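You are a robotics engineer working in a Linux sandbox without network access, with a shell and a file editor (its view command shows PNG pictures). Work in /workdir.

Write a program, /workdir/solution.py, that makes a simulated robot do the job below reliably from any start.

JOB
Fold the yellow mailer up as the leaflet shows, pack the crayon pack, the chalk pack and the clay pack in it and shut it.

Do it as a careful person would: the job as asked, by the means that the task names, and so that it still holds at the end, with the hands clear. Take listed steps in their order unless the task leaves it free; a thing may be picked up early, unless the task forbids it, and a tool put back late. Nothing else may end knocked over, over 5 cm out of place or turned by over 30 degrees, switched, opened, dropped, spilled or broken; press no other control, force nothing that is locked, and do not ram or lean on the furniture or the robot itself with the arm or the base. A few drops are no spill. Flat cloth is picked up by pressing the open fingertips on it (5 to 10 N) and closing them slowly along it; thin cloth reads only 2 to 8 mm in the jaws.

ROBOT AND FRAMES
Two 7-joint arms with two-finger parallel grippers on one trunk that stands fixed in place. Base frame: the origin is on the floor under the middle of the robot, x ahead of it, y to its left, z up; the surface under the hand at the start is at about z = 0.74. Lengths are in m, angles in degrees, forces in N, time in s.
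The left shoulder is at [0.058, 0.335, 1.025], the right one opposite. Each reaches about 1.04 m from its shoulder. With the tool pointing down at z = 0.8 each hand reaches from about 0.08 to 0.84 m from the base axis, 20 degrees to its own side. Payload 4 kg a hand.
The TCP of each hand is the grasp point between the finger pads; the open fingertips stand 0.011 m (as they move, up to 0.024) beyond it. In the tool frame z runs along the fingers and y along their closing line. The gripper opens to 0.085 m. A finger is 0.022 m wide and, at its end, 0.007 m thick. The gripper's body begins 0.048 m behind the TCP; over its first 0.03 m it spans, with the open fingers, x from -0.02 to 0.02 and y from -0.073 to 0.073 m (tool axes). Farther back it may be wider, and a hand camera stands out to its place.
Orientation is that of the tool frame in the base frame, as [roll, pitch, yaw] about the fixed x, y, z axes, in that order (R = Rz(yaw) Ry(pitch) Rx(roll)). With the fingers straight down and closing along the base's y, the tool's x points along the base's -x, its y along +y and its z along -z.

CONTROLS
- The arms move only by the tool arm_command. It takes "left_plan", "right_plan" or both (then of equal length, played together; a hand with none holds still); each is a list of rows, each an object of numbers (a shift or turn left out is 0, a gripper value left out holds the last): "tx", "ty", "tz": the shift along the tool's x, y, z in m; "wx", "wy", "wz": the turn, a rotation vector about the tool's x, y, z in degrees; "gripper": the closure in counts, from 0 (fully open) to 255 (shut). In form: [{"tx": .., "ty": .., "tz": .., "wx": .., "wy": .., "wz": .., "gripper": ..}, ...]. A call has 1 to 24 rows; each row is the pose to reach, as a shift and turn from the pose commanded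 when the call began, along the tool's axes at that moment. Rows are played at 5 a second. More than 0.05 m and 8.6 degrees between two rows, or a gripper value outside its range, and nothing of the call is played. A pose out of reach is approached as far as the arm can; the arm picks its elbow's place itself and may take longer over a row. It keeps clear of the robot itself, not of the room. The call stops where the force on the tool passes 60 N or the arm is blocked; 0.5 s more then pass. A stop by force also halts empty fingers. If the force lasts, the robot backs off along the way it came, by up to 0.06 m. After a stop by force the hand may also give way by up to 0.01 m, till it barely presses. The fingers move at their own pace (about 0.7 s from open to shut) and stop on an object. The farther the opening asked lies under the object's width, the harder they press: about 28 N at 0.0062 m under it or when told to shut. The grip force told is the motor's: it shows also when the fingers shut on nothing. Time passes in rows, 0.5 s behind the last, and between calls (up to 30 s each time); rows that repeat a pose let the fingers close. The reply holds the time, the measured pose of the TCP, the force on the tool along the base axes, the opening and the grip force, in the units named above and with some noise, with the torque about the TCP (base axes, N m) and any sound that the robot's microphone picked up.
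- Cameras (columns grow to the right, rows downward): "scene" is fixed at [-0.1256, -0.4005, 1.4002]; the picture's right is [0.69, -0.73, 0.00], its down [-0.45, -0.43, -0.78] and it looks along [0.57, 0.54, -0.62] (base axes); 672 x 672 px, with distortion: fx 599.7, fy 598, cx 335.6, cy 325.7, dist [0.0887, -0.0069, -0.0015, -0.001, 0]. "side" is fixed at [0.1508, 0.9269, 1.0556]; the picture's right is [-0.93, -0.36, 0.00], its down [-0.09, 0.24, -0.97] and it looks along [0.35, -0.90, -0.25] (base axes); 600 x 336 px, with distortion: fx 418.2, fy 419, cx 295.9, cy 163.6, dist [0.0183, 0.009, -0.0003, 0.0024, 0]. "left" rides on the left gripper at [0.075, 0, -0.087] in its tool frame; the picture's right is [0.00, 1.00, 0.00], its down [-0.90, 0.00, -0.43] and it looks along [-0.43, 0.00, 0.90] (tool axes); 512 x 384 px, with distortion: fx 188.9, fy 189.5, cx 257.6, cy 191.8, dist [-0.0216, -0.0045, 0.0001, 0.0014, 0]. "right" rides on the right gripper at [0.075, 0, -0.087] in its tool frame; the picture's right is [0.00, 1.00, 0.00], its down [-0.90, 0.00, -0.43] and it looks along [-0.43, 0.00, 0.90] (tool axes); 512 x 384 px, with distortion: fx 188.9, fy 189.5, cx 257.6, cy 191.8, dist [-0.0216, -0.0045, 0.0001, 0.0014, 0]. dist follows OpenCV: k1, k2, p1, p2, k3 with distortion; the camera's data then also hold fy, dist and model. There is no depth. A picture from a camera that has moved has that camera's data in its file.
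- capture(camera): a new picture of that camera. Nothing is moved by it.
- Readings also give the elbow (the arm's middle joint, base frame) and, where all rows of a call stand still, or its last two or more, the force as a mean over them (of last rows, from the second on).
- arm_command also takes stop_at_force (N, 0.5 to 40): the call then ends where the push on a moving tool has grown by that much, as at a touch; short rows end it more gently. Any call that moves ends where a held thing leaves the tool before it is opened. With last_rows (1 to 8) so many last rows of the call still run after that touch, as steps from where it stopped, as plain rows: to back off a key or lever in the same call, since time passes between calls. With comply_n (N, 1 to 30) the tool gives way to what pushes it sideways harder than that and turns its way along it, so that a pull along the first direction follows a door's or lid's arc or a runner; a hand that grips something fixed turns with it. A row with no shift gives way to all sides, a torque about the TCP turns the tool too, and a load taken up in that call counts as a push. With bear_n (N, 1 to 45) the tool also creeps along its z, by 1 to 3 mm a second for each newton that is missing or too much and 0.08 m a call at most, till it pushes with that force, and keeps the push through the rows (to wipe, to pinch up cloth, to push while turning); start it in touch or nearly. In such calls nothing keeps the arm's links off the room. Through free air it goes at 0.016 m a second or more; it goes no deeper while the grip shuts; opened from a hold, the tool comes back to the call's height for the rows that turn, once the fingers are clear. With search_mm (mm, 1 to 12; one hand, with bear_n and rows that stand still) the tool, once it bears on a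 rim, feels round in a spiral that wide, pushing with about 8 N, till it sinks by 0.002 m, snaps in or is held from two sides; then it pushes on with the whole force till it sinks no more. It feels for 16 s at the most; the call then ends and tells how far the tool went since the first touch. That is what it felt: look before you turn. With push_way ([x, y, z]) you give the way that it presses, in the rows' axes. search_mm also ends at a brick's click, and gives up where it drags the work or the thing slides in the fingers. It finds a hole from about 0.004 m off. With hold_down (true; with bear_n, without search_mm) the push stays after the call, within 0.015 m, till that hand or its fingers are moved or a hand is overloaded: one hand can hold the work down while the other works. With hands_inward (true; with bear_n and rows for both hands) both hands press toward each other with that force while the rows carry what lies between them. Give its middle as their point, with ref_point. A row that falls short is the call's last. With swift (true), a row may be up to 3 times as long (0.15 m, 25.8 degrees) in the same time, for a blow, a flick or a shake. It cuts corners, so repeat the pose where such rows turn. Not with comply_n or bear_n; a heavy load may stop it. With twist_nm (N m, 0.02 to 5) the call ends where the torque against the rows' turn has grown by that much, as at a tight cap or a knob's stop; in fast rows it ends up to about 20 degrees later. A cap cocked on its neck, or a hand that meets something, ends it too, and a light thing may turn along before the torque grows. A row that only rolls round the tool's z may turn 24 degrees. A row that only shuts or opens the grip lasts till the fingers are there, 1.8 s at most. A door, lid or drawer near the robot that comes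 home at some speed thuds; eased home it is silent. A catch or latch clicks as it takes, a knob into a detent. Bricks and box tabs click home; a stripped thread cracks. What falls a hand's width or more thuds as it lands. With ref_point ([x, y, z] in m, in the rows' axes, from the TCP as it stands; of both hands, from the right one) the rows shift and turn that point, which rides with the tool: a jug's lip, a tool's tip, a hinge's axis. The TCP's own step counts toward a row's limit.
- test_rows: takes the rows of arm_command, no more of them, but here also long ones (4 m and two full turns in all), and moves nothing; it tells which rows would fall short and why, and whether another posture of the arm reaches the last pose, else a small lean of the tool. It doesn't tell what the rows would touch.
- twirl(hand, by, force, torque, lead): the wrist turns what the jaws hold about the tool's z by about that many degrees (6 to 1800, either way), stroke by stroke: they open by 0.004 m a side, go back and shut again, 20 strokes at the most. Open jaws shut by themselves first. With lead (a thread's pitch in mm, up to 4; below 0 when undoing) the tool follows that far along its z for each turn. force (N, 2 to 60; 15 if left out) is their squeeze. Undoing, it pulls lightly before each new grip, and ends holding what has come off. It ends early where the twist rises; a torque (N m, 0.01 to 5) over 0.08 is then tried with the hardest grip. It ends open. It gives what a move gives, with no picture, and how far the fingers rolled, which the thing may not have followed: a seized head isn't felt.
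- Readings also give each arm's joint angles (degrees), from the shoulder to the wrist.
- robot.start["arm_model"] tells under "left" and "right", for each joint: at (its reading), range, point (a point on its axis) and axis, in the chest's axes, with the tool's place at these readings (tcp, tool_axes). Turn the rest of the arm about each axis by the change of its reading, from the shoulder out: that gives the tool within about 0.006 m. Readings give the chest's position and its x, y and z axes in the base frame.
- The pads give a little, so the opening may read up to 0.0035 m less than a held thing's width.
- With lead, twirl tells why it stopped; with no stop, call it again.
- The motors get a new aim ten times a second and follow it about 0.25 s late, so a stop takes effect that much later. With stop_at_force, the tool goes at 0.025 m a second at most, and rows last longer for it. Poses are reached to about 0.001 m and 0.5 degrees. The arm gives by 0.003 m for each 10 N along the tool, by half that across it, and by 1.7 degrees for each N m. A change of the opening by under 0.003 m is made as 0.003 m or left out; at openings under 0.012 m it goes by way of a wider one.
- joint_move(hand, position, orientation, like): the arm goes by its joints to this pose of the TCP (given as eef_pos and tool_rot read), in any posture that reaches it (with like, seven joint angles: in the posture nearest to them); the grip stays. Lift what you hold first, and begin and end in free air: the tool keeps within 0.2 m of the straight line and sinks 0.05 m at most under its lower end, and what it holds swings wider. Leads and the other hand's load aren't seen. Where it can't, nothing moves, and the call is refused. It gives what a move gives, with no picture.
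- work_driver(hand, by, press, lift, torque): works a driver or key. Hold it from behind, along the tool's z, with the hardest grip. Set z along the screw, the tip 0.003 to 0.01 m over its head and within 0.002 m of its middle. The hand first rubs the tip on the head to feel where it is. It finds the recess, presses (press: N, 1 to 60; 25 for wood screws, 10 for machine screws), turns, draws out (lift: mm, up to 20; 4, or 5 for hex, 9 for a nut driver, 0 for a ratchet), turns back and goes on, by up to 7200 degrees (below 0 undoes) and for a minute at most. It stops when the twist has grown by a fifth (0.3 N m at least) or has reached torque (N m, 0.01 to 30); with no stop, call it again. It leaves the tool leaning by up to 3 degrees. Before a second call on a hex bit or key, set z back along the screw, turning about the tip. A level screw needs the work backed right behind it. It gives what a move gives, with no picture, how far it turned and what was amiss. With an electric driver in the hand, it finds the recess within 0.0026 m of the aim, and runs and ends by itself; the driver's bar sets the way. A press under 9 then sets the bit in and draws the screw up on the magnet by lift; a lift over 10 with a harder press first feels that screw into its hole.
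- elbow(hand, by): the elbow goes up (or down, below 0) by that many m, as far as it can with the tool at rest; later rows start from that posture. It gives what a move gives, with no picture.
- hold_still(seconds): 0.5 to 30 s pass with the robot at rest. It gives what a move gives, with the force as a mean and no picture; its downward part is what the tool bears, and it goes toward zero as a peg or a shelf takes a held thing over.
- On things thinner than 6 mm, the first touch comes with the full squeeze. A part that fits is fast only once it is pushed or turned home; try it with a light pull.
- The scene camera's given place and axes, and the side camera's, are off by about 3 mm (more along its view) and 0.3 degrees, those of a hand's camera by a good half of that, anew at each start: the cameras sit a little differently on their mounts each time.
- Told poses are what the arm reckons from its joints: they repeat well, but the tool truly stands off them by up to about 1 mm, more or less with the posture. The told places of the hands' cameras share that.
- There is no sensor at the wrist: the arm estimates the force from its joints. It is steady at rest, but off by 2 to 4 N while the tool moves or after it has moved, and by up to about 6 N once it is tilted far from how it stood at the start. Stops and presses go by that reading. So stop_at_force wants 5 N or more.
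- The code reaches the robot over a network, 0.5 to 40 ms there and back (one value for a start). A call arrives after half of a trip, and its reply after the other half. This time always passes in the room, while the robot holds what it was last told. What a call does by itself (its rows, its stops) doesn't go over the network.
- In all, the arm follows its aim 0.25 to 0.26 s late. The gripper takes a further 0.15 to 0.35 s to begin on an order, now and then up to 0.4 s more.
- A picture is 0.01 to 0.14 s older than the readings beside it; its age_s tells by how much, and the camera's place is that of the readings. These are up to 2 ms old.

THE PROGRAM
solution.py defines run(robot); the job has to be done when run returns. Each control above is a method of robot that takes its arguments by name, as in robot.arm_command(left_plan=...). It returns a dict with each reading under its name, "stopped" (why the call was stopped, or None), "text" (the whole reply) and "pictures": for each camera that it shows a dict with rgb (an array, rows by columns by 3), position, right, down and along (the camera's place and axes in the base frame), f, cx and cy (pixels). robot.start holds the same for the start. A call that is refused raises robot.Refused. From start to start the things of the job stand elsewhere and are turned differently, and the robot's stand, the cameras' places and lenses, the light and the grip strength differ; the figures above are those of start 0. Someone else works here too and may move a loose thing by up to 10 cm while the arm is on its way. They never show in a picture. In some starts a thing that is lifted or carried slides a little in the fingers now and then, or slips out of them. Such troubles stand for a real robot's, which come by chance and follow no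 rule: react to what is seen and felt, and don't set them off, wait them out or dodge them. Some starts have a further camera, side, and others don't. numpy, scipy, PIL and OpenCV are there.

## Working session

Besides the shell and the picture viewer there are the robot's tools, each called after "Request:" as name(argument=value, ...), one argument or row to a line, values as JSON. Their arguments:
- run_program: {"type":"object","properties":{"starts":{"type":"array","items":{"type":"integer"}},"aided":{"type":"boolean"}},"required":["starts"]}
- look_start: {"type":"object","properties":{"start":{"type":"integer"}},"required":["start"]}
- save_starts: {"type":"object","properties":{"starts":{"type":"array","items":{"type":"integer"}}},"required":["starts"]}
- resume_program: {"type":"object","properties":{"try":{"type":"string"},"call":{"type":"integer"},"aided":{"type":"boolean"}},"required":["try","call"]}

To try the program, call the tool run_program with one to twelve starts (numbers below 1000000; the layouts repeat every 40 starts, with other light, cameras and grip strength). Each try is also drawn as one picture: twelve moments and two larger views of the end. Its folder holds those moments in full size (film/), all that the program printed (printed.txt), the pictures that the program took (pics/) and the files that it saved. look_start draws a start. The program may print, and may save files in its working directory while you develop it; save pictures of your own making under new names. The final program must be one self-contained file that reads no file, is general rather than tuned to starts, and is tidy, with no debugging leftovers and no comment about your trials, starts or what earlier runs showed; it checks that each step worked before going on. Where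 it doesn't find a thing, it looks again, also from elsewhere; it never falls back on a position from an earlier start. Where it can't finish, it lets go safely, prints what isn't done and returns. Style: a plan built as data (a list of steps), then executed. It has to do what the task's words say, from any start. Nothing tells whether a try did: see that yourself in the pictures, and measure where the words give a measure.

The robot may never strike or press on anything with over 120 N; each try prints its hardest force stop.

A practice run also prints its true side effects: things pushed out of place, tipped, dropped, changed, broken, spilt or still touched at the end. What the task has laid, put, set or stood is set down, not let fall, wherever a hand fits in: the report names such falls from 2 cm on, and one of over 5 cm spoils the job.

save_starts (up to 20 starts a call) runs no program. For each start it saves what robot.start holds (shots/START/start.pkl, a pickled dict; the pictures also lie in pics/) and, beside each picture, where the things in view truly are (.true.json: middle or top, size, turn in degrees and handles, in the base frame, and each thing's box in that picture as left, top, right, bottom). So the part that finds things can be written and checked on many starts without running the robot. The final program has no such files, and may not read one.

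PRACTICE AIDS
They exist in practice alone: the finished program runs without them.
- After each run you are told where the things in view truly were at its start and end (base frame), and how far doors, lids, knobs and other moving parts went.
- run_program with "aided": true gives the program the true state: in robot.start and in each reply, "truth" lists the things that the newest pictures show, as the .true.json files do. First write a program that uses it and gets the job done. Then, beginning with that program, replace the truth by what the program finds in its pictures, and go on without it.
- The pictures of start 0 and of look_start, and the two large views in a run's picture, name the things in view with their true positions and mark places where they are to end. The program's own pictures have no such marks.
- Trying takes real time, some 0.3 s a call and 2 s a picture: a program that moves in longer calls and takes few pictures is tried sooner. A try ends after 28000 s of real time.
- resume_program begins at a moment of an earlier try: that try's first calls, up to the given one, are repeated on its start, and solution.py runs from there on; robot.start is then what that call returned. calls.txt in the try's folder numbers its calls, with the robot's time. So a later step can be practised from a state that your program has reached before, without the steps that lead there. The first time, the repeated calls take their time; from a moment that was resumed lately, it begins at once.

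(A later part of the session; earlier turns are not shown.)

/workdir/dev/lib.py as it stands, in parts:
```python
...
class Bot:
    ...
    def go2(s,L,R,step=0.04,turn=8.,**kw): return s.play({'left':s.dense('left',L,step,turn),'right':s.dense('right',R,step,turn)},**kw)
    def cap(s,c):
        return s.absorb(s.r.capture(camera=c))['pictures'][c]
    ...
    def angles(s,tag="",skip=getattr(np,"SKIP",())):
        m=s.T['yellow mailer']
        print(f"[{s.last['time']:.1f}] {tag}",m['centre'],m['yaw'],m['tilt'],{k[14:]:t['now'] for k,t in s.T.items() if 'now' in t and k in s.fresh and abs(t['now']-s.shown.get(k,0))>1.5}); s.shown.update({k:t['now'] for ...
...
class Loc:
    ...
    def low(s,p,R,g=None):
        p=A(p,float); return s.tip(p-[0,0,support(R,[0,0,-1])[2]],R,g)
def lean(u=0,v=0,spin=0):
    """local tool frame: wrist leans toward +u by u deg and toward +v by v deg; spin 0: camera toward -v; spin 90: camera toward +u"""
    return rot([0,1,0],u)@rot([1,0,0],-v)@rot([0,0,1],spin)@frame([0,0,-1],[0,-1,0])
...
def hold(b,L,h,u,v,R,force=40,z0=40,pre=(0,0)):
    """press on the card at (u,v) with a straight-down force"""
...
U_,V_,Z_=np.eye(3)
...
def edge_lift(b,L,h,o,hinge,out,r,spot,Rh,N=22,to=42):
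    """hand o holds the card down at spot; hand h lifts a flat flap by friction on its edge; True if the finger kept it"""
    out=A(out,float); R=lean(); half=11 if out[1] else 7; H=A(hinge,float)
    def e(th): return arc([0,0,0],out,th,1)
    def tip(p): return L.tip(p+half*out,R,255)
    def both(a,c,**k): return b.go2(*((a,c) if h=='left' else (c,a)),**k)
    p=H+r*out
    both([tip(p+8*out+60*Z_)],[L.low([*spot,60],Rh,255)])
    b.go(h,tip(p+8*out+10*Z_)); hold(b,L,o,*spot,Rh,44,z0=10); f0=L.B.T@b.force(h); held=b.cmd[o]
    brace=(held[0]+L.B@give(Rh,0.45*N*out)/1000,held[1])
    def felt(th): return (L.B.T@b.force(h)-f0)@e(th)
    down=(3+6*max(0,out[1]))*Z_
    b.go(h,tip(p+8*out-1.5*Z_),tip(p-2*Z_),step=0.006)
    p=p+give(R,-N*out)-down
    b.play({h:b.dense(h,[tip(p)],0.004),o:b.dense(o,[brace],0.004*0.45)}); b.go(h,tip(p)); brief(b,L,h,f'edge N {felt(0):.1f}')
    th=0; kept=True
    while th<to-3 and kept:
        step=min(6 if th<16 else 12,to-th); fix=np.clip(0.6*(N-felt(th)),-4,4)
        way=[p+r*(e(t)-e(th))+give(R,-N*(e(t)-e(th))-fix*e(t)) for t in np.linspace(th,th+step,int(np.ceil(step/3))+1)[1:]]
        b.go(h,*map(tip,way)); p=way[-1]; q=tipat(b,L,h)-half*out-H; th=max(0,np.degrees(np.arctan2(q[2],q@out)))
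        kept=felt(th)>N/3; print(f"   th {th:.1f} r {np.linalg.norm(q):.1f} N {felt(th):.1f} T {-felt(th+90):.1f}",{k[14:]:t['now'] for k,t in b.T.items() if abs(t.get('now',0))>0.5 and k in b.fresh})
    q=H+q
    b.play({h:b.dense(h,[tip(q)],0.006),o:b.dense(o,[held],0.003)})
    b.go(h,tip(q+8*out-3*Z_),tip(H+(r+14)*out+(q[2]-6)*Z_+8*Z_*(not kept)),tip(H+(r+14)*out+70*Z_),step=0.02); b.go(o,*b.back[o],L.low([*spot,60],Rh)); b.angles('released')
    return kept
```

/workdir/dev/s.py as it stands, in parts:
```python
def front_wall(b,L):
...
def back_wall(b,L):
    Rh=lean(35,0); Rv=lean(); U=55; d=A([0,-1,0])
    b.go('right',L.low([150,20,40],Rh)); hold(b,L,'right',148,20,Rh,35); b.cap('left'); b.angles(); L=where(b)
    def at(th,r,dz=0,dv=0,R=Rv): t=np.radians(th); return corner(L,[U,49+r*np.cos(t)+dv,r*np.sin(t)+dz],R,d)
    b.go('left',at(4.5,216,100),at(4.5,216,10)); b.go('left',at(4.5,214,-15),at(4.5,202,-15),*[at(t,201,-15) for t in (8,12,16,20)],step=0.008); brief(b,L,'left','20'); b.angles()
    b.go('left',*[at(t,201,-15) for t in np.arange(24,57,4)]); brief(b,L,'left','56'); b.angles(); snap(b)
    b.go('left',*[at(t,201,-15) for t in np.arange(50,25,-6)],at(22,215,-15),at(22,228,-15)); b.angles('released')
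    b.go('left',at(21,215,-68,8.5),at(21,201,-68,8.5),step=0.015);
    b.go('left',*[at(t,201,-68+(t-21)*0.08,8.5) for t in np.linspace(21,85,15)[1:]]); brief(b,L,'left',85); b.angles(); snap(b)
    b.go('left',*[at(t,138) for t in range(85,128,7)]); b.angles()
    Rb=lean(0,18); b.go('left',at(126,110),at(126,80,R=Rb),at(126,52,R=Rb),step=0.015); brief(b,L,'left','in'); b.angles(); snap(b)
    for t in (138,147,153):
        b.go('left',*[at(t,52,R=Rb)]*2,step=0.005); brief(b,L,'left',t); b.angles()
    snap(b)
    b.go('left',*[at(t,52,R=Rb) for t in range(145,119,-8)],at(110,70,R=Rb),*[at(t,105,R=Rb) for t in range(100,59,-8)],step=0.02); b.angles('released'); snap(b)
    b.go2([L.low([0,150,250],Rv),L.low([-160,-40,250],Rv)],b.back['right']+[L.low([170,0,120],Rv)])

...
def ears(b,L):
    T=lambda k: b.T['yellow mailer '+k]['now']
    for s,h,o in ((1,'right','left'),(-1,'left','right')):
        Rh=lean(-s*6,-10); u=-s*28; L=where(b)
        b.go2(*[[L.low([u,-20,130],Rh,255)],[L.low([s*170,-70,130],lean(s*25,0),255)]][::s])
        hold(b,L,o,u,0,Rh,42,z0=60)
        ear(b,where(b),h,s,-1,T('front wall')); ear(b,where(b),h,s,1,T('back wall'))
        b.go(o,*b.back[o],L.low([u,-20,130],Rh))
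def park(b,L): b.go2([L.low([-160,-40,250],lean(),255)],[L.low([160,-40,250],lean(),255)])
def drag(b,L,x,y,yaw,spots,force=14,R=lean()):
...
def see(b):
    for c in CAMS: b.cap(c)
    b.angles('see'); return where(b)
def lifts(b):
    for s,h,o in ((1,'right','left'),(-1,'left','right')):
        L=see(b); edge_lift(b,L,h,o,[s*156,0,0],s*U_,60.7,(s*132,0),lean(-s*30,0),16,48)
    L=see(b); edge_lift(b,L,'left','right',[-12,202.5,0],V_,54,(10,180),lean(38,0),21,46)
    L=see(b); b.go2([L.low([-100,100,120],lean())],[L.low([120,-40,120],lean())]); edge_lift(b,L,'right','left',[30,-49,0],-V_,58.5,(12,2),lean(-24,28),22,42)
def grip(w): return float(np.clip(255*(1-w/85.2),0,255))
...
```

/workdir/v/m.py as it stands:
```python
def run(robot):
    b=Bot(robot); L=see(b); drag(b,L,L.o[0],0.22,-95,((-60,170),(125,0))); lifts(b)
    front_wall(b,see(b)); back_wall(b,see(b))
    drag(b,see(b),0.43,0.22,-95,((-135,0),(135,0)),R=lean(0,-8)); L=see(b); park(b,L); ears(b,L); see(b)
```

```bash
cd /workdir; grep -n -v "^   th" runs/024_start34/printed.txt | sed -e "s/'//g" | cut -c1-170 | sed -n 1,60p; grep "^   th" runs/024_start34/printed.txt | tail -12 | cut -c1-150
```

```text
1:[0.0] see [0.352, 0.158, 0.741] -92.0 0 {}
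2:[4.6] drag l tip [-59.7 170.1   2.7] err [0.2 0.1 4.2] F [-0.5 -5.   7.4]
3:[4.6] drag r tip [125.7  -0.2   2.8] err [ 0.8 -0.2  4.3] F [ 2.5 -2.5  9.7]
4:[6.6] dragged l tip [-56.7 171.4   3. ] err [3.2 1.4 4.5] F [1.8 1.4 6.4]
5:[6.6] dragged r tip [125.9   0.8   2.9] err [0.9 0.8 4.4] F [ 4.2  1.4 10.8]
6:[6.6]  [0.354, 0.219, 0.741] -95.0 0 {}
7:[8.8] see [0.353, 0.219, 0.742] -95.0 0 {}
8:[16.1] hold l tip [131.4   1.4   3.5] err [ 1.5  3.8 14.6] F [-1.9 -0.6 42.4]
9:[19.3] edge N 18.2 r tip [223.6  -0.2   0. ] err [10.8 -0.2  3. ] F [16.7 -1.7 13. ]
17:[30.4] released [0.353, 0.219, 0.742] -95.0 0 {right inner wall: 16.7}
18:[30.4] see [0.353, 0.219, 0.742] -95.0 0 {}
19:[38.3] hold r tip [-130.9   -0.     3.3] err [-9.   0.8 25.3] F [-1.6 -3.  27.3]
20:[41.5] edge N 20.7 l tip [-222.7    0.2    0.1] err [-10.    0.1   3.1] F [-19.3  -1.3   4.4]
27:[51.9] released [0.353, 0.219, 0.742] -95.0 0 {left inner wall: 14.1}
28:[51.9] see [0.353, 0.219, 0.742] -95.0 0 {}
29:[59.0] hold r tip [ 11.4 179.5   5. ] err [-9.2  0.8 26.5] F [-4.6 -4.2 33.1]
30:[62.6] edge N 19.4 l tip [-11.7 266.1   0.3] err [ 0.1 12.8  9.3] F [-1.7 19.4  5.5]
37:[73.9] released [0.352, 0.216, 0.742] -94.0 0 {tuck flap: 18.3}
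38:[73.9] see [0.352, 0.216, 0.742] -94.0 0 {}
39:[82.9] hold l tip [12.1  3.4  7.6] err [ 4.8  0.7 15.9] F [ 1.9 -1.  39.7]
40:[86.3] edge N 25.2 r tip [  31.2 -125.7   -2.1] err [  1.1 -22.2   0.9] F [  4.5 -25.5   5.7]
44:[94.1] released [0.352, 0.217, 0.742] -94.0 0 {}
45:[94.1] see [0.352, 0.217, 0.742] -94.0 0 {}
46:[99.0] hold l tip [12.   2.4  7.5] err [ 2.   2.5 12.7] F [-1.   0.8 35.4]
47:[103.1] 80 r tip [ 33.6 -69.1  45. ] err [ 0.6  0.3 -0.6] F [-0.6  0.3 -0.8]
48:[103.1]  [0.352, 0.217, 0.741] -94.0 0 {}
49:[105.7] 160 r tip [ 33.6 -15.4  17.7] err [ 0.6  0.2 -0.8] F [-0.6 -0.8  0.1]
50:[105.7]  [0.352, 0.217, 0.741] -94.0 0 {}
51:[108.6] released [0.352, 0.217, 0.741] -94.0 0 {}
52:[111.8] see [0.352, 0.217, 0.741] -94.0 0 {}
53:[117.2] hold r tip [150.   19.9   4.3] err [-5.8  1.3 17.5] F [-2.4 -2.3 33.6]
54:[117.2]  [0.352, 0.217, 0.742] -94.0 0 {right inner wall: 2.3}
55:[122.9] 20 l tip [ 55.1 248.5  54. ] err [ 0.1 -0.4  0.3] F [-0.7 -0.4 -0.6]
56:[122.9]  [0.352, 0.217, 0.742] -94.0 0 {lid: 7.9, tuck flap: 27.5, back wall: 7.6, right inner wall: 0.6}
57:[125.2] 56 l tip [ 55.3 172.3 152.1] err [ 0.4 -0.1  0.5] F [-2.7  1.1  0. ]
58:[125.2]  [0.352, 0.217, 0.742] -94.0 0 {lid: 13.7, tuck flap: 30.6, back wall: 38.2}
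59:[127.2] released [0.352, 0.217, 0.742] -94.0 0 {lid: 0.6, tuck flap: 19.6, back wall: 13.2}
60:[132.2] 85 l tip [ 55.7  85.8 137.9] err [ 0.7 -0.3  0.5] F [-0.6  2.8 -2.9]
61:[132.2]  [0.351, 0.217, 0.742] -94.0 0 {lid: 9.9, back wall: 74.5}
62:[134.2]  [0.351, 0.217, 0.742] -94.0 0 {lid: 7.5, back wall: 123.3}
63:[136.1] in l tip [55.1 28.8 39.1] err [ 0.2 -0.1  0.4] F [0.1 0.3 0.9]
64:[136.1]  [0.351, 0.217, 0.742] -94.0 0 {lid: 1.0, back wall: 127.5}
65:[137.4] 138 l tip [55.3 22.9 33.4] err [0.4 1.9 2.1] F [-0.9  3.3  2.6]
66:[137.4]  [0.351, 0.217, 0.742] -94.0 0 {back wall: 136.9, left back ear: -2.1, right back ear: -2.7}
67:[138.6] 147 l tip [55.3 20.1 30.2] err [0.4 4.1 5.4] F [-1.   5.8 10.7]
68:[138.6]  [0.351, 0.217, 0.741] -94.0 0 {back wall: 141.3, left back ear: -8.1, right back ear: -8.4}
69:[139.7] 153 l tip [55.2 17.8 27.7] err [0.2 4.6 7.6] F [-1.9  5.8 17.5]
70:[139.7]  [0.351, 0.217, 0.741] -94.0 0 {back wall: 145.0, left back ear: -16.8, right back ear: -16.8}
71:[142.9] released [0.351, 0.217, 0.742] -94.0 0 {back wall: 78.2, right back ear: -4.8}
72:[146.5] see [0.351, 0.216, 0.742] -94.0 0 {right inner wall: 7.7}
73:[150.3] drag l tip [-134.1    0.     4. ] err [ 1.  -0.1  3.9] F [-2.6 -0.3 14.1]
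74:[150.3] drag r tip [134.5   0.1   3.9] err [-0.5  0.1  3.9] F [ 2.2 -2.3  8.3]
75:[152.7] dragged l tip [-133.6   -2.8    4. ] err [ 1.4 -2.7  4. ] F [ 2.  -6.  11.7]
76:[152.7] dragged r tip [133.9  -2.4   4.1] err [-0.9 -2.2  4.1] F [ 0.3 -4.2  7.3]
77:[152.7]  [0.426, 0.221, 0.742] -96.0 0 {left back ear: -4.8}
78:[155.5] see [0.427, 0.221, 0.742] -96.0 0 {}
79:[162.2] hold l tip [-28.1  -0.5   4.2] err [ 2.6  2.4 13.8] F [-3.5  2.3 43. ]
80:[167.5] 60 r tip [119.5 -64.1  17.2] err [ 0.4 -0.3 -0.8] F [-0.9 -1.5  1. ]
81:[167.5]  [0.427, 0.221, 0.741] -96.0 0 {back wall: 73.8}
82:[169.4] 130 r tip [ 69.7 -63.7  17.3] err [ 1.1  0.2 -0.3] F [-2.  -0.8  0.5]
   th 21.9 r 60.2 N 14.3 T 2.7 {'left wall top': 9.8, 'left inner wall': 11.6}
   th 33.8 r 60.0 N 17.7 T 3.2 {'left wall top': 12.0, 'left inner wall': 21.3}
   th 45.9 r 60.3 N 15.7 T 3.5 {'left wall top': 8.8, 'left inner wall': 36.9}
   th 2.0 r 51.4 N 21.4 T -0.5 {'tuck flap': 1.7, 'right wall top': 1.1}
   th 7.3 r 51.4 N 20.2 T 0.7 {'tuck flap': 6.6, 'right wall top': 1.1}
   th 13.8 r 51.2 N 19.4 T 3.6 {'tuck flap': 12.9, 'right wall top': 1.1}
   th 20.1 r 51.6 N 20.9 T 3.8 {'tuck flap': 19.1, 'right wall top': 1.1}
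   th 32.3 r 52.1 N 18.9 T 4.9 {'tuck flap': 31.2, 'right wall top': 1.1}
   th 45.2 r 52.6 N 17.8 T 4.8 {'tuck flap': 44.3, 'right wall top': 1.1}
   th 0.0 r 65.9 N 23.9 T 3.6 {'right wall top': 1.1}
   th 0.0 r 65.8 N 24.1 T 11.2 {'right wall top': 1.1}
   th 16.9 r 46.7 N 0.6 T 0.6 {'right wall top': 1.1}
```

View /workdir/runs/024_start34/film.png

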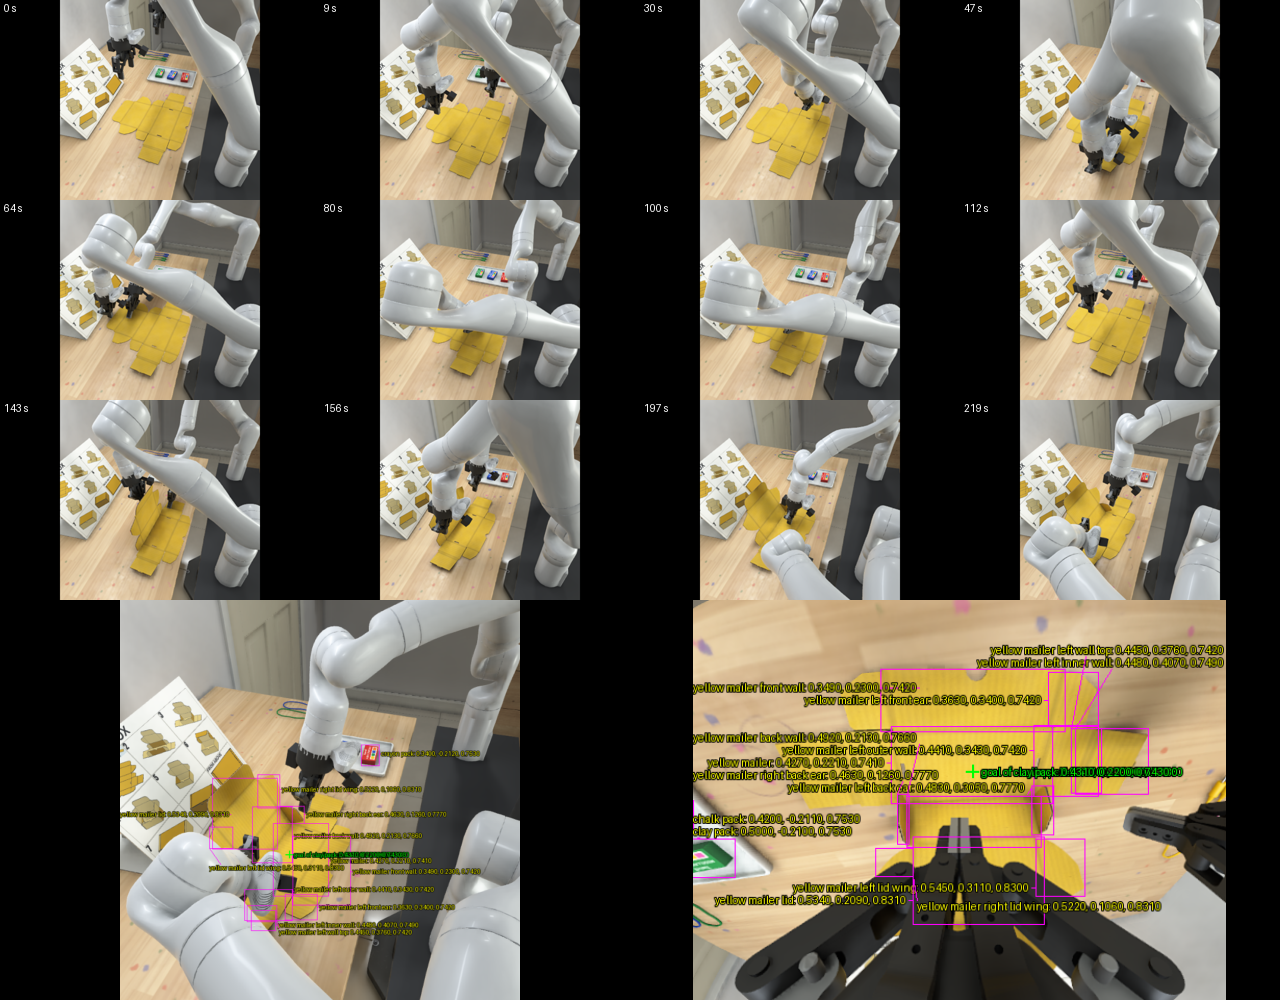

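```bash
cd /workdir
sed -i "s/b.go('right',L.low(\[150,20,40\],Rh)); hold(b,L,'right',148,20,Rh,35)/b.go('right',L.low([138,2,40],Rh)); hold(b,L,'right',138,2,Rh,35)/" dev/s.py
sed -i 's/drag(b,L,L.o\[0\],0.22/drag(b,L,L.o[0]+0.02,0.22/' v/m.py
cat dev/lib.py dev/s.py v/m.py > solution.py; grep -c "138,2" solution.py
cat > tools/p.sh <<'E'
#!/bin/bash
# tools/p.sh [pattern-to-drop] [tail]: compact view of the last run's print
cd /workdir; d=$(ls -td runs/*/ | head -1); sed -e "s/'//g" -e 's/left /l./g;s/right /r./g;s/ wall//g;s/ flap//g;s/lid wing/wing/g;s/, 0.74[0-9]*\]/]/' $d/printed.txt | grep -v "${1:-^   th\| tip }" | cut -c1-190 | tail -${2:-60}
E
chmod +x tools/p.sh
```

```text
1
```

Request:
run_program(
  starts=[34],
  aided=true,
)

```text
start 34: the program ran to its end; ended at 215 s after 147 calls; force stops 0; side effects: none; picture: runs/025_start34/film.png
truly, at the start (base frame, m): yellow mailer middle [0.352, 0.158, 0.741], turned -92.0 degrees; crayon pack middle [0.34, -0.212, 0.753], turned -85.0 degrees; yellow mailer inside top [0.356, 0.158, 0.743], turned -92.0 degrees; chalk pack middle [0.42, -0.211, 0.753], turned -94.0 degrees; clay pack middle [0.5, -0.21, 0.753], turned -86.0 degrees; yellow mailer lid middle [0.507, 0.152, 0.741], turned to -0.0 degrees (shut 90.0, open 0.0); yellow mailer tuck flap middle [0.58, 0.149, 0.741], turned to -0.0 degrees (shut 90.0, open 0.0); yellow mailer left lid wing middle [0.511, 0.255, 0.741], turned to 0.0 degrees (shut 90.0, open 0.0); yellow mailer back wall middle [0.43, 0.155, 0.741], turned to -0.0 degrees (shut 90.0, open 0.0); yellow mailer right lid wing middle [0.503, 0.049, 0.741], turned to 0.0 degrees (shut 90.0, open 0.0); yellow mailer left back ear middle [0.433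, 0.266, 0.741], turned to 0.0 degrees (shut 90.0, open 0.0); art goods tray middle [0.42, -0.211, 0.747], turned -89.0 degrees; mailer leaflet middle [0.758, 0.158, 0.873], turned -86.0 degrees; yellow mailer right back ear middle [0.425, 0.044, 0.741], turned to 0.0 degrees (shut 90.0, open 0.0); green plug middle [0.527, -0.377, 0.746], turned -90.0 degrees; yellow mailer left outer wall middle [0.356, 0.281, 0.741], turned to -0.0 degrees (shut 90.0, open 0.0)
truly, at the end (base frame, m): yellow mailer middle [0.427, 0.22, 0.741], turned -95.0 degrees; crayon pack middle [0.34, -0.212, 0.753], turned -85.0 degrees; yellow mailer inside top [0.431, 0.22, 0.743], turned -95.0 degrees; chalk pack middle [0.42, -0.211, 0.753], turned -94.0 degrees; clay pack middle [0.5, -0.21, 0.753], turned -86.0 degrees; yellow mailer left back ear middle [0.482, 0.306, 0.777], turned to 90.4 degrees (shut 90.0, open 0.0); yellow mailer left lid wing middle [0.544, 0.313, 0.83], turned to 0.1 degrees (shut 90.0, open 0.0); yellow mailer left inner wall middle [0.444, 0.406, 0.751], turned to 18.2 degrees (shut 90.0, open 0.0); yellow mailer left wall top middle [0.442, 0.376, 0.742], turned to 0.7 degrees (shut 90.0, open 0.0); yellow mailer left outer wall middle [0.439, 0.343, 0.742], turned to 0.0 degrees (shut 90.0, open 0.0); yellow mailer lid middle [0.534, 0.211, 0.83], turned to 0.2 degrees (shut 90.0, open 0.0); yellow mailer left front ear middle [0.361, 0.338, 0.742], turned to 0.0 degrees (shut 90.0, open 0.0); yellow mailer right back ear middle [0.465, 0.126, 0.777], turned to 88.6 degrees (shut 90.0, open 0.0); yellow mailer back wall middle [0.492, 0.214, 0.766], turned to 56.5 degrees (shut 90.0, open 0.0); yellow mailer right lid wing middle [0.525, 0.108, 0.83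], turned to 0.3 degrees (shut 90.0, open 0.0); yellow mailer tuck flap middle [0.567, 0.208, 0.895], turned to 19.3 degrees (shut 90.0, open 0.0)
truly, parts that move: yellow mailer lid turns from 90 (shut) to 0 (open) degrees: -0 at the start, -0 to 14.1 on the way, 0.2 at the end; yellow mailer tuck flap turns from 90 (shut) to 0 (open) degrees: -0 at the start, -0 to 44 on the way, 19.3 at the end; yellow mailer left lid wing turns from 90 (shut) to 0 (open) degrees: 0 at the start, 0 to 0.1 on the way, 0.1 at the end; yellow mailer back wall turns from 90 (shut) to 0 (open) degrees: -0 at the start, -0 to 144.7 on the way, 56.5 at the end; yellow mailer right lid wing turns from 90 (shut) to 0 (open) degrees: 0 at the start, 0 to 0.4 on the way, 0.3 at the end; yellow mailer left back ear turns from 90 (shut) to 0 (open) degrees: 0 at the start, -16.2 to 172 on the way, 90.4 at the end; yellow mailer right back ear turns from 90 (shut) to 0 (open) degrees: 0 at the start, -16.3 to 172 on the way, 88.6 at the end; yellow mailer left outer wall turns from 90 (shut) to 0 (open) degrees: -0 at the start, -0.1 to 0.1 on the way, 0 at the end
  -0.2   4.1] err [ 1.  -0.2  4.1] F [ 2.  -2.4  8.3]
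[149.3] dragged l tip [-133.4   -2.2    3.9] err [ 1.5 -2.1  3.9] F [ 1.  -6.9 12. ]
[149.3] dragged r tip [134.   -2.3   4.1] err [-0.8 -2.2  4.1] F [ 1.7 -3.8  9. ]
[149.3]  [0.426, 0.221, 0.742] -95.0 0 {'left back ear': -4.2}
[151.5] see [0.428, 0.221, 0.741] -95.0 0 {}
[158.5] hold l tip [-28.4  -0.1   4.2] err [ 1.9  1.9 14. ] F [-2.2 -0.5 42.5]
[163.9] 60 r tip [119.9 -64.   18.4] err [ 0.9 -0.3  0.4] F [-0.5 -1.8 -0.3]
[163.9]  [0.428, 0.221, 0.741] -95.0 0 {'back wall': 74.8}
[165.9] 130 r tip [ 69.7 -63.9  18.1] err [ 1.1 -0.3  0.5] F [ 0.3 -1.4  0.6]
[165.9]  [0.428, 0.221, 0.741] -95.0 0 {}
[167.4] 180 r tip [ 54.7 -64.7  16.2] err [ 0.8 -0.8  0.2] F [-0.5 -0.9  0.2]
[167.4]  [0.428, 0.221, 0.741] -95.0 0 {}
[171.0] released [0.428, 0.221, 0.741] -95.0 0 {}
[176.6] 60 r tip [120.   29.1  18.1] err [ 0.8 -0.   0.1] F [-0.5 -0.9 -0.4]
[176.6]  [0.428, 0.221, 0.741] -95.0 0 {'back wall': 80.5, 'right back ear': 54.3}
[178.6] 130 r tip [74.4 20.7 18. ] err [ 1.2 -0.5  0.4] F [0.3 0.2 1.5]
[178.6]  [0.428, 0.221, 0.741] -95.0 0 {'back wall': 78.1, 'right back ear': 132.5}
[180.1] 180 r tip [54.6 44.7 16.3] err [ 0.5 -0.9  0.4] F [-0.1 -4.1  1.2]
[180.1]  [0.428, 0.221, 0.741] -95.0 0 {'back wall': 51.0, 'right back ear': 172.0}
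[182.8] released [0.428, 0.221, 0.741] -95.0 0 {'back wall': 57.9, 'right back ear': 88.6}
[190.2] hold r tip [28.5 -0.2  4.3] err [-4.1  4.  20.4] F [ 4.5 -0.8 29.3]
[194.0] 60 l tip [-118.7  -63.8   18.6] err [ 0.3 -0.2  0.6] F [-1.1 -1.  -0.2]
[194.0]  [0.427, 0.221, 0.741] -95.0 0 {}
[196.0] 130 l tip [-68.8 -63.4  18.3] err [-0.2  0.3  0.7] F [-0.5  0.2  0. ]
[196.0]  [0.427, 0.221, 0.741] -95.0 0 {}
[197.5] 180 l tip [-54.5 -63.8  17.1] err [-0.5  0.1  1.1] F [-0.3  0.2  0. ]
[197.5]  [0.427, 0.221, 0.741] -95.0 0 {}
[201.0] released [0.427, 0.221, 0.741] -95.0 0 {}
[206.2] 60 l tip [-119.9   36.7   18.4] err [0.2 0.2 0.3] F [-2.6  0.9 -0.9]
[206.2]  [0.427, 0.221, 0.741] -95.0 0 {'back wall': 81.7, 'left back ear': 48.0}
[208.9] 130 l tip [-71.4  30.3  17.1] err [ 0.2  0.2 -0.5] F [-1.8 -0.9  1. ]
[208.9]  [0.427, 0.221, 0.741] -95.0 0 {'back wall': 70.7, 'left back ear': 146.8}
[210.5] 180 l tip [-53.9  52.2  16.5] err [0.2 0.6 0.6] F [-2.3 -0.3  0.5]
[210.5]  [0.428, 0.221, 0.741] -95.0 0 {'back wall': 35.7, 'left back ear': 172.0}
[213.2] released [0.428, 0.221, 0.741] -95.0 0 {'back wall': 56.3, 'left back ear': 90.4}
[214.9] see [0.427, 0.22, 0.741] -95.0 0 {}
```

```bash
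cd /workdir; tools/p.sh "xxx" 200 | sed -n 1,58p
```

```text
[0.0] see [0.352, 0.158] -92.0 0 {}
[4.8] drag l tip [-59.4 170.3   2.7] err [0.5 0.3 4.2] F [-2.  -3.5  8.2]
[4.8] drag r tip [125.5   0.1   2.8] err [0.5 0.1 4.3] F [ 1.8 -0.   8.3]
[6.9] dragged l tip [-56.9 170.5   3. ] err [3.  0.4 4.5] F [ 2.9 -1.2  7.5]
[6.9] dragged r tip [126.6   0.2   2.8] err [1.6 0.2 4.3] F [ 5.4 -0.8 11.5]
[6.9]  [0.373, 0.219] -95.0 0 {}
[9.2] see [0.373, 0.22] -95.0 0 {}
[15.9] hold l tip [131.5   0.2   3.5] err [ 3.2  2.7 15.4] F [ 1.3 -0.1 42.6]
[19.1] edge N 16.7 r tip [223.9  -0.3  -0.1] err [11.2 -0.3  2.9] F [18.  -1.9 11.9]
   th 0.3 r 60.6 N 13.8 T 0.6 {r.wall top: 0.8}
   th 6.0 r 60.3 N 14.2 T -0.2 {r.wall top: 3.0, r.inner: 3.6}
   th 11.1 r 60.0 N 15.9 T -0.0 {r.wall top: 5.0, r.inner: 6.4}
   th 17.4 r 59.9 N 15.7 T 1.2 {r.wall top: 7.7, r.inner: 9.8}
   th 31.3 r 60.2 N 16.3 T 1.5 {r.wall top: 11.9, r.inner: 19.1}
   th 44.5 r 60.2 N 16.0 T 0.9 {r.wall top: 6.6, r.inner: 38.4}
   th 48.9 r 59.8 N 15.5 T 2.1 {r.wall top: 4.4, r.inner: 45.4}
[30.3] released [0.373, 0.22] -95.0 0 {r.inner: 18.6}
[30.3] see [0.373, 0.22] -95.0 0 {}
[38.8] hold r tip [-131.3    0.1    3.3] err [-9.1 -0.2 26.2] F [-1.5 -3.4 26.2]
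[42.0] edge N 17.6 l tip [-222.8    0.1   -0.1] err [-10.1   0.    2.9] F [-19.4  -0.4   4.4]
   th 4.4 r 59.4 N 16.1 T 0.8 {l.wall top: 2.0, l.inner: 2.6}
   th 10.5 r 59.3 N 15.7 T 1.0 {l.wall top: 4.4, l.inner: 6.0}
   th 16.4 r 59.6 N 14.7 T 1.4 {l.wall top: 7.0, l.inner: 9.2}
   th 29.0 r 59.6 N 15.9 T 1.5 {l.wall top: 11.2, l.inner: 17.1}
   th 41.7 r 59.5 N 16.6 T 2.0 {l.wall top: 6.5, l.inner: 35.0}
   th 47.8 r 59.4 N 13.6 T 1.5 {l.wall top: 3.7, l.inner: 44.3}
[52.5] released [0.373, 0.219] -95.0 0 {l.inner: 18.2}
[52.5] see [0.373, 0.219] -95.0 0 {}
[59.6] hold r tip [ 11.8 179.4   5.1] err [-7.5  1.9 27.4] F [-2.8 -3.9 32.7]
[63.2] edge N 21.4 l tip [-11.3 266.4   0.4] err [ 0.6 13.1  9.4] F [ 0.2 20.   4.4]
   th 2.0 r 51.7 N 21.8 T 1.2 {tuck: 1.7, r.wall top: 1.3}
   th 7.3 r 51.8 N 20.4 T 2.8 {tuck: 7.0, r.wall top: 1.3}
   th 13.9 r 51.7 N 20.4 T 6.3 {tuck: 13.5, r.wall top: 1.3}
   th 19.0 r 51.8 N 21.2 T 7.3 {tuck: 18.4, r.wall top: 1.3}
   th 32.2 r 52.2 N 17.9 T 4.6 {tuck: 31.4, r.wall top: 1.3}
   th 44.5 r 52.5 N 18.8 T 5.0 {tuck: 44.0, r.wall top: 1.3}
[73.7] released [0.372, 0.217] -95.0 0 {tuck: 18.0}
[73.7] see [0.372, 0.217] -95.0 0 {}
[82.2] hold l tip [11.7  3.   7.5] err [ 4.3  0.4 15.6] F [ 1.3 -2.4 37.8]
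[85.6] edge N 18.5 r tip [  29.9 -118.6    0. ] err [ -0.1 -15.4   3. ] F [  3.8 -18.5   7.3]
   th 0.4 r 58.4 N 18.6 T -0.3 {r.wall top: 1.2, l.wall top: 0.8}
   th 10.7 r 40.0 N -0.2 T -0.9 {r.wall top: 1.1, front: 1.3, l.wall top: 0.7}
[92.2] released [0.374, 0.218] -93.0 0 {}
[92.2] see [0.374, 0.218] -93.0 0 {}
[97.0] hold l tip [11.   2.5  7.5] err [ 3.2  3.  14. ] F [ 2.   0.5 35.6]
[101.1] 80 r tip [ 33.2 -69.7  45.4] err [ 0.4 -0.3 -0.2] F [-0.1 -0.   1. ]
[101.1]  [0.374, 0.218] -93.0 0 {}
[103.6] 160 r tip [ 33.2 -16.2  18.4] err [ 0.4 -0.5 -0.1] F [ 0.3 -0.5  0.3]
[103.6]  [0.374, 0.218] -93.0 0 {}
[106.7] released [0.374, 0.218] -93.0 0 {}
[109.9] see [0.374, 0.218] -93.0 0 {}
[114.5] hold r tip [139.5   2.1   4.2] err [-5.8  2.4 17.1] F [-3.  -1.2 31.8]
[114.5]  [0.374, 0.218] -93.0 0 {}
[120.0] 20 l tip [ 54.9 249.   54.7] err [-0.1  0.2  1. ] F [-0.6  0.5  0.1]
[120.0]  [0.374, 0.218] -93.0 0 {lid: 7.8, tuck: 27.3, back: 7.7}
[122.4] 56 l tip [ 54.3 172.4 152.5] err [-0.7  0.   0.9] F [-1.   1.9  0.6]
[122.4]  [0.374, 0.218] -93.0 0 {lid: 14.1, tuck: 31.4, back: 37.7}
[124.5] released [0.374, 0.218] -93.0 0 {lid: 0.6, tuck: 19.4, back: 12.9}
```

```bash
cd /workdir; for d in runs/023_start0 runs/023_start9; do tail -12 $d/printed.txt | sed -e "s/'//g" | cut -c1-130; done; grep -n "" runs/025_start34/calls.txt | sed -n 58,72p | cut -c1-160
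```

```text
[82.5] released [0.352, 0.224, 0.742] -92.0 0 {tuck flap: 19.3, right wall top: 1.0}
[82.5] see [0.352, 0.224, 0.742] -92.0 0 {tuck flap: 19.3, right wall top: 1.0}
[91.5] hold l tip [11.1  3.2  7.6] err [ 2.6  1.3 14.5] F [ 1.8 -2.8 39. ]
[94.9] edge N 20.2 r tip [  28.8 -119.     0. ] err [ -1.2 -15.9   3. ] F [  4.4 -20.5  10. ]
   th 0.7 r 56.5 N 17.3 T -0.3 {right wall top: 1.0, left wall top: 0.8}
   th 5.6 r 56.4 N 19.4 T 3.2 {right wall top: 1.0, front wall: 5.1, left wall top: 0.8}
   th 11.4 r 56.4 N 18.9 T 4.9 {right wall top: 1.0, front wall: 10.6, left wall top: 0.8}
   th 17.8 r 56.4 N 19.6 T 6.8 {right wall top: 1.0, front wall: 16.8, left wall top: 0.8}
   th 30.9 r 56.8 N 21.6 T 5.9 {right wall top: 1.0, front wall: 29.4, left wall top: 0.8}
   th 45.4 r 57.5 N 21.6 T 6.1 {right wall top: 1.0, front wall: 43.8, left wall top: 0.8}
[105.5] released [0.354, 0.224, 0.742] -91.0 0 {right wall top: 1.0, front wall: 17.5, left wall top: 0.8}
[105.5] see [0.354, 0.224, 0.742] -91.0 0 {right wall top: 1.0, front wall: 17.5, left wall top: 0.8}
[85.7] released [0.395, 0.229, 0.742] -96.0 0 {tuck flap: 17.9, right wall top: 1.3}
[85.7] see [0.395, 0.229, 0.742] -96.0 0 {tuck flap: 17.9, right wall top: 1.3}
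[95.5] hold l tip [12.3  3.4  7.1] err [ 6.6  3.  16.3] F [ 1.9 -0.9 38. ]
[98.9] edge N 18.6 r tip [  28.9 -119.4    0.5] err [ -1.2 -16.2   3.5] F [  1.5 -18.7   9.9]
   th 0.6 r 56.3 N 15.9 T 1.5 {left wall top: 0.6, right wall top: 1.1}
   th 6.1 r 56.1 N 17.5 T 5.5 {left wall top: 0.6, front wall: 5.3, right wall top: 1.1}
   th 10.9 r 56.1 N 19.4 T 6.2 {left wall top: 0.6, front wall: 9.8, right wall top: 1.1}
   th 17.1 r 56.2 N 19.3 T 8.7 {left wall top: 0.6, front wall: 15.9, right wall top: 1.1}
   th 31.8 r 56.8 N 18.9 T 8.8 {left wall top: 0.6, front wall: 30.0, right wall top: 1.1}
   th 44.2 r 57.3 N 21.0 T 7.9 {left wall top: 0.6, front wall: 42.1, right wall top: 1.1}
[109.8] released [0.397, 0.23, 0.742] -95.0 0 {left wall top: 0.6, front wall: 17.0, right wall top: 1.1}
[109.8] see [0.397, 0.23, 0.742] -95.0 0 {left wall top: 0.6, front wall: 17.0, right wall top: 1.1}
58:58 68.3 s arm_command
59:59 69.7 s arm_command
60:60 70.8 s arm_command
61:61 72.3 s arm_command
62:62 73.7 s arm_command
63:63 73.7 s capture
64:64 75.8 s arm_command
65:65 77.5 s arm_command
66:66 78.6 s arm_command
67:67 79.7 s arm_command
68:68 81.2 s arm_command
69:69 82.2 s arm_command
70:70 83.5 s arm_command
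71:71 84.9 s arm_command
72:72 85.6 s arm_command
```

```bash
cd /workdir; python3 - <<'E'
import re
s=open('dev/lib.py').read()
s=s.replace("hold(b,L,o,*spot,Rh,44,z0=10)","hold(b,L,o,*spot,Rh,min(48,2.1*N),z0=10)")
open('dev/lib.py','w').write(s)
s=open('dev/s.py').read()
a=s.index("    L=see(b); b.go2([L.low([-100,100,120]"); e=s.index("\n",a)
s=s[:a]+"""    front_lift(b)
def front_lift(b):
    L=see(b); b.go2([L.low([-100,100,120],lean())],[L.low([120,-40,120],lean())])
    for N in (26,28,30):
        if edge_lift(b,see(b),'right','left',[24,-49,0],-V_,58.5,(20,2),lean(-24,28),N,42): break"""+s[e:]
s=s.replace("lean(38,0),21,46","lean(38,0),24,46")
open('dev/s.py','w').write(s)
E
cat > v/m.py <<'E'
CAMS=('scene',)
def run(robot):
    b=Bot(robot); front_lift(b)
    front_wall(b,see(b)); back_wall(b,see(b))
    drag(b,see(b),0.43,0.22,-95,((-135,0),(135,0)),R=lean(0,-8)); L=see(b); park(b,L); ears(b,L); see(b); b.cap('left'); b.cap('right'); b.angles()
E
cat > tools/mk.sh <<'E'
cd /workdir; cat dev/lib.py dev/s.py v/m.py > solution.py; python3 -m py_compile solution.py
E
chmod +x tools/mk.sh; tools/mk.sh
```

```text
(no output)
```

Request:
resume_program(
  try="025_start34",
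  call=63,
  aided=true,
)

```text
start 34: the program ran to its end; ended at 220 s after 92 calls; force stops 0; side effects: none; picture: runs/026_start34/film.png
truly, at the start (base frame, m): yellow mailer middle [0.352, 0.158, 0.741], turned -92.0 degrees; crayon pack middle [0.34, -0.212, 0.753], turned -85.0 degrees; yellow mailer inside top [0.356, 0.158, 0.743], turned -92.0 degrees; chalk pack middle [0.42, -0.211, 0.753], turned -94.0 degrees; clay pack middle [0.5, -0.21, 0.753], turned -86.0 degrees; yellow mailer lid middle [0.507, 0.152, 0.741], turned to -0.0 degrees (shut 90.0, open 0.0); yellow mailer tuck flap middle [0.58, 0.149, 0.741], turned to -0.0 degrees (shut 90.0, open 0.0); yellow mailer left lid wing middle [0.511, 0.255, 0.741], turned to 0.0 degrees (shut 90.0, open 0.0); yellow mailer back wall middle [0.43, 0.155, 0.741], turned to -0.0 degrees (shut 90.0, open 0.0); yellow mailer right lid wing middle [0.503, 0.049, 0.741], turned to 0.0 degrees (shut 90.0, open 0.0); yellow mailer left back ear middle [0.433, 0.266, 0.741], turned to 0.0 degrees (shut 90.0, open 0.0); art goods tray middle [0.42, -0.211, 0.747], turned -89.0 degrees; mailer leaflet middle [0.758, 0.158, 0.873], turned -86.0 degrees; yellow mailer right back ear middle [0.425, 0.044, 0.741], turned to 0.0 degrees (shut 90.0, open 0.0); green plug middle [0.527, -0.377, 0.746], turned -90.0 degrees; yellow mailer left outer wall middle [0.356, 0.281, 0.741], turned to -0.0 degrees (shut 90.0, open 0.0)
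truly, at the end (base frame, m): yellow mailer middle [0.429, 0.219, 0.742], turned -96.0 degrees; crayon pack middle [0.34, -0.212, 0.753], turned -85.0 degrees; yellow mailer inside top [0.433, 0.219, 0.743], turned -96.0 degrees; chalk pack middle [0.42, -0.211, 0.753], turned -94.0 degrees; clay pack middle [0.5, -0.21, 0.753], turned -86.0 degrees; yellow mailer left back ear middle [0.485, 0.303, 0.777], turned to 90.3 degrees (shut 90.0, open 0.0); yellow mailer left lid wing middle [0.546, 0.31, 0.831], turned to 0.1 degrees (shut 90.0, open 0.0); yellow mailer left inner wall middle [0.45, 0.404, 0.751], turned to 18.2 degrees (shut 90.0, open 0.0); yellow mailer left wall top middle [0.446, 0.374, 0.742], turned to 0.7 degrees (shut 90.0, open 0.0); yellow mailer left outer wall middle [0.442, 0.341, 0.742], turned to 0.0 degrees (shut 90.0, open 0.0); yellow mailer left front ear middle [0.37, 0.337, 0.758], turned to -5.2 degrees (shut 90.0, open 0.0); yellow mailer right front ear middle [0.362, 0.136, 0.776], turned to 89.0 degrees (shut 90.0, open 0.0); yellow mailer front wall middle [0.358, 0.227, 0.76], turned to 39.2 degrees (shut 90.0, open 0.0); yellow mailer lid middle [0.535, 0.207, 0.831], turned to 0.2 degrees (shut 90.0, open 0.0); yellow mailer right back ear middle [0.465, 0.124, 0.777], turned to 88.7 degrees (shut 90.0, open 0.0); yellow mailer back wall middle [0.493, 0.212, 0.766], turned to 57.3 degrees (shut 90.0, open 0.0)
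truly, parts that move: yellow mailer lid turns from 90 (shut) to 0 (open) degrees: -0 at the start, -0 to 13.9 on the way, 0.2 at the end; yellow mailer tuck flap turns from 90 (shut) to 0 (open) degrees: -0 at the start, -0 to 44 on the way, 19.3 at the end; yellow mailer left lid wing turns from 90 (shut) to 0 (open) degrees: 0 at the start, 0 to 0.1 on the way, 0.1 at the end; yellow mailer back wall turns from 90 (shut) to 0 (open) degrees: -0 at the start, -0 to 145.4 on the way, 57.3 at the end; yellow mailer right lid wing turns from 90 (shut) to 0 (open) degrees: 0 at the start, 0 to 0.4 on the way, 0.3 at the end; yellow mailer left back ear turns from 90 (shut) to 0 (open) degrees: 0 at the start, -17.7 to 172 on the way, 90.3 at the end; yellow mailer right back ear turns from 90 (shut) to 0 (open) degrees: 0 at the start, -17.7 to 172 on the way, 88.7 at the end; yellow mailer left outer wall turns from 90 (shut) to 0 (open) degrees: -0 at the start, -0.1 to 0.1 on the way, 0 at the end
2, 0.742] -95.0 0 {}
[163.2] hold l tip [-27.    0.1   4.4] err [ 3.2  2.8 13.8] F [-2.   0.7 42.7]
[168.7] 60 r tip [118.7 -28.7  17.8] err [-0.5  0.5 -0.2] F [ 0.7 -0.1  0.5]
[168.7]  [0.429, 0.22, 0.741] -95.0 0 {'back wall': 75.2, 'right front ear': 56.9, 'front wall': 77.4}
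[170.6] 130 r tip [ 74.2 -20.   17.8] err [-0.6 -0.   0.1] F [ 0.5 -1.8  2.4]
[170.6]  [0.429, 0.22, 0.741] -95.0 0 {'right front ear': 133.9, 'front wall': 73.2}
[172.1] 180 r tip [ 54.2 -42.2  16.4] err [0.2 2.2 0.4] F [0.6 2.  1.4]
[172.1]  [0.429, 0.22, 0.741] -95.0 0 {'right front ear': 172.0, 'front wall': 50.1, 'left front ear': -7.1}
[175.0] released [0.428, 0.22, 0.741] -95.0 0 {'right front ear': 89.1, 'front wall': 57.9}
[180.4] 60 r tip [118.1  28.9  18.7] err [-1.   0.   0.6] F [-1.   0.7  0.2]
[180.4]  [0.428, 0.22, 0.741] -95.0 0 {'back wall': 78.5, 'right back ear': 57.4}
[183.1] 130 r tip [72.6 21.4 18.4] err [-0.4  0.4  0.7] F [-0.9 -2.   1.1]
[183.1]  [0.428, 0.22, 0.741] -95.0 0 {'back wall': 73.6, 'right back ear': 134.5}
[184.6] 180 r tip [53.4 45.5 16.3] err [-0.5 -0.   0.3] F [-0.8 -3.1  0.4]
[184.6]  [0.428, 0.22, 0.741] -95.0 0 {'back wall': 48.2, 'right back ear': 172.0}
[187.5] released [0.428, 0.22, 0.741] -95.0 0 {'back wall': 58.1, 'right back ear': 88.8}
[196.1] hold r tip [27.6  0.   4.3] err [-4.7  3.6 20.5] F [ 2.7  0.7 27.1]
[199.9] 60 l tip [-119.1  -36.6   17.8] err [ 1.1 -0.1 -0.2] F [-2.9 -1.5  0.5]
[199.9]  [0.43, 0.219, 0.741] -96.0 0 {'front wall': 38.5, 'left front ear': -4.5}
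[201.9] 130 l tip [-72.7 -29.4  17.2] err [ 1.1 -0.8 -0.4] F [-1.3 -0.6  0.7]
[201.9]  [0.43, 0.219, 0.741] -96.0 0 {}
[203.4] 180 l tip [-53.2 -49.1  16.2] err [0.9 0.7 0.2] F [-3.1  1.   2.1]
[203.4]  [0.43, 0.219, 0.741] -96.0 0 {'front wall': 36.7}
[206.9] released [0.429, 0.219, 0.741] -96.0 0 {'front wall': 38.6}
[211.3] 60 l tip [-119.7   35.9   17.3] err [ 0.4 -0.3 -0.7] F [-2.4  0.1 -0.5]
[211.3]  [0.429, 0.219, 0.741] -96.0 0 {'back wall': 82.6, 'left back ear': 49.6}
[213.4] 130 l tip [-70.9  29.3  17.6] err [ 0.8 -0.3 -0.1] F [-2.4 -1.5 -0.9]
[213.4]  [0.429, 0.219, 0.741] -96.0 0 {'back wall': 72.0, 'left back ear': 145.0}
[215.0] 180 l tip [-54.3  50.5  15.3] err [-0.3 -0.9 -0.7] F [-3.5 -3.   1.1]
[215.0]  [0.43, 0.219, 0.741] -97.0 0 {'back wall': 37.0, 'left back ear': 172.0}
[217.7] released [0.43, 0.219, 0.741] -97.0 0 {'back wall': 57.0, 'left back ear': 90.3}
[220.2] see [0.429, 0.219, 0.742] -96.0 0 {}
[220.2]  [0.429, 0.219, 0.742] -96.0 0 {}
```

```bash
cd /workdir; tools/p.sh "xxx" 200 | sed -n 1,24p; tail -42 runs/026_start34/calls.txt | tr '\n' ';' | sed 's/ s arm_command//g'
```

```text
[73.7] see [0.372, 0.217] -95.0 0 {tuck: 18.0}
[75.9] see [0.372, 0.217] -95.0 0 {r.inner: 18.6}
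[82.1] hold l tip [20.   2.1  7.5] err [ 5.6  0.3 16.3] F [ 2.4 -3.5 41.5]
[85.8] edge N 20.3 r tip [  23.9 -118.6    0.2] err [ -0.2 -18.2   3.2] F [  4.9 -21.8   8.7]
   th 0.7 r 54.4 N 16.7 T 1.6 {r.wall top: 1.1, l.wall top: 0.7}
   th 5.9 r 54.3 N 20.1 T 2.0 {r.wall top: 1.1, l.wall top: 0.7, front: 5.1}
   th 11.6 r 54.2 N 20.8 T 4.5 {r.wall top: 1.1, l.wall top: 0.7, front: 10.4}
   th 18.3 r 53.8 N 23.6 T 6.1 {r.wall top: 1.1, l.wall top: 0.7, front: 16.2}
   th 34.1 r 54.6 N 23.5 T 6.4 {r.wall top: 1.1, l.wall top: 0.7, front: 31.2}
   th 43.2 r 55.5 N 26.1 T 6.7 {r.wall top: 1.1, l.wall top: 0.7, front: 39.6}
[96.5] released [0.375, 0.218] -94.0 0 {front: 15.6}
[96.5] see [0.375, 0.218] -94.0 0 {}
[101.4] hold l tip [12.2  2.4  7.4] err [ 4.2  1.5 14.2] F [ 0.7 -1.1 37.3]
[105.4] 80 r tip [ 32.8 -72.5  44.8] err [ 0.  -2.8 -0.8] F [-1.9 -5.1 -1.7]
[105.4]  [0.375, 0.218] -94.0 0 {front: 76.8}
[107.9] 160 r tip [ 32.7 -20.1  27.4] err [ 0.  -4.3  8.9] F [ 6.8 -8.5 14.8]
[107.9]  [0.375, 0.218] -94.0 0 {r.front ear: -25.2, front: 146.5, l.front ear: -25.2}
[111.0] released [0.375, 0.218] -94.0 0 {r.front ear: -10.2, front: 74.7, l.front ear: -10.2}
[114.2] see [0.375, 0.218] -94.0 0 {}
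[119.0] hold r tip [139.4   2.7   4.2] err [-5.6  3.3 17.2] F [-2.3 -0.7 30.6]
[119.0]  [0.375, 0.218] -94.0 0 {}
[124.5] 20 l tip [ 55.1 248.8  54.1] err [ 0.  -0.2  0.4] F [-0.2  2.   0.2]
[124.5]  [0.375, 0.218] -94.0 0 {lid: 8.0, tuck: 29.7, back: 7.1}
[126.9] 56 l tip [ 55.4 171.6 151.9] err [ 0.3 -0.9  0.3] F [-0.6  1.5  0.4]
114 148.1 s capture;115 149.4;116 150.7;117 151.6;118 153.6;119 154.5;120 156.4;121 156.4 s capture;122 157.8;123 159.4;124 160.9;125 162.2;126 163.2;127 166.5;128 168.7;129 170.6;130 172.1;131 175.0;132 177.8;133 180.4;134 183.1;135 184.6;136 187.5;137 189.2;138 191.7;139 193.8;140 195.2;141 196.1;142 197.7;143 199.9;144 201.9;145 203.4;146 206.9;147 209.1;148 211.3;149 213.4;150 215.0;151 217.7;152 220.2;153 220.2 s capture;154 220.3 s capture;155 220.3 s capture;
```

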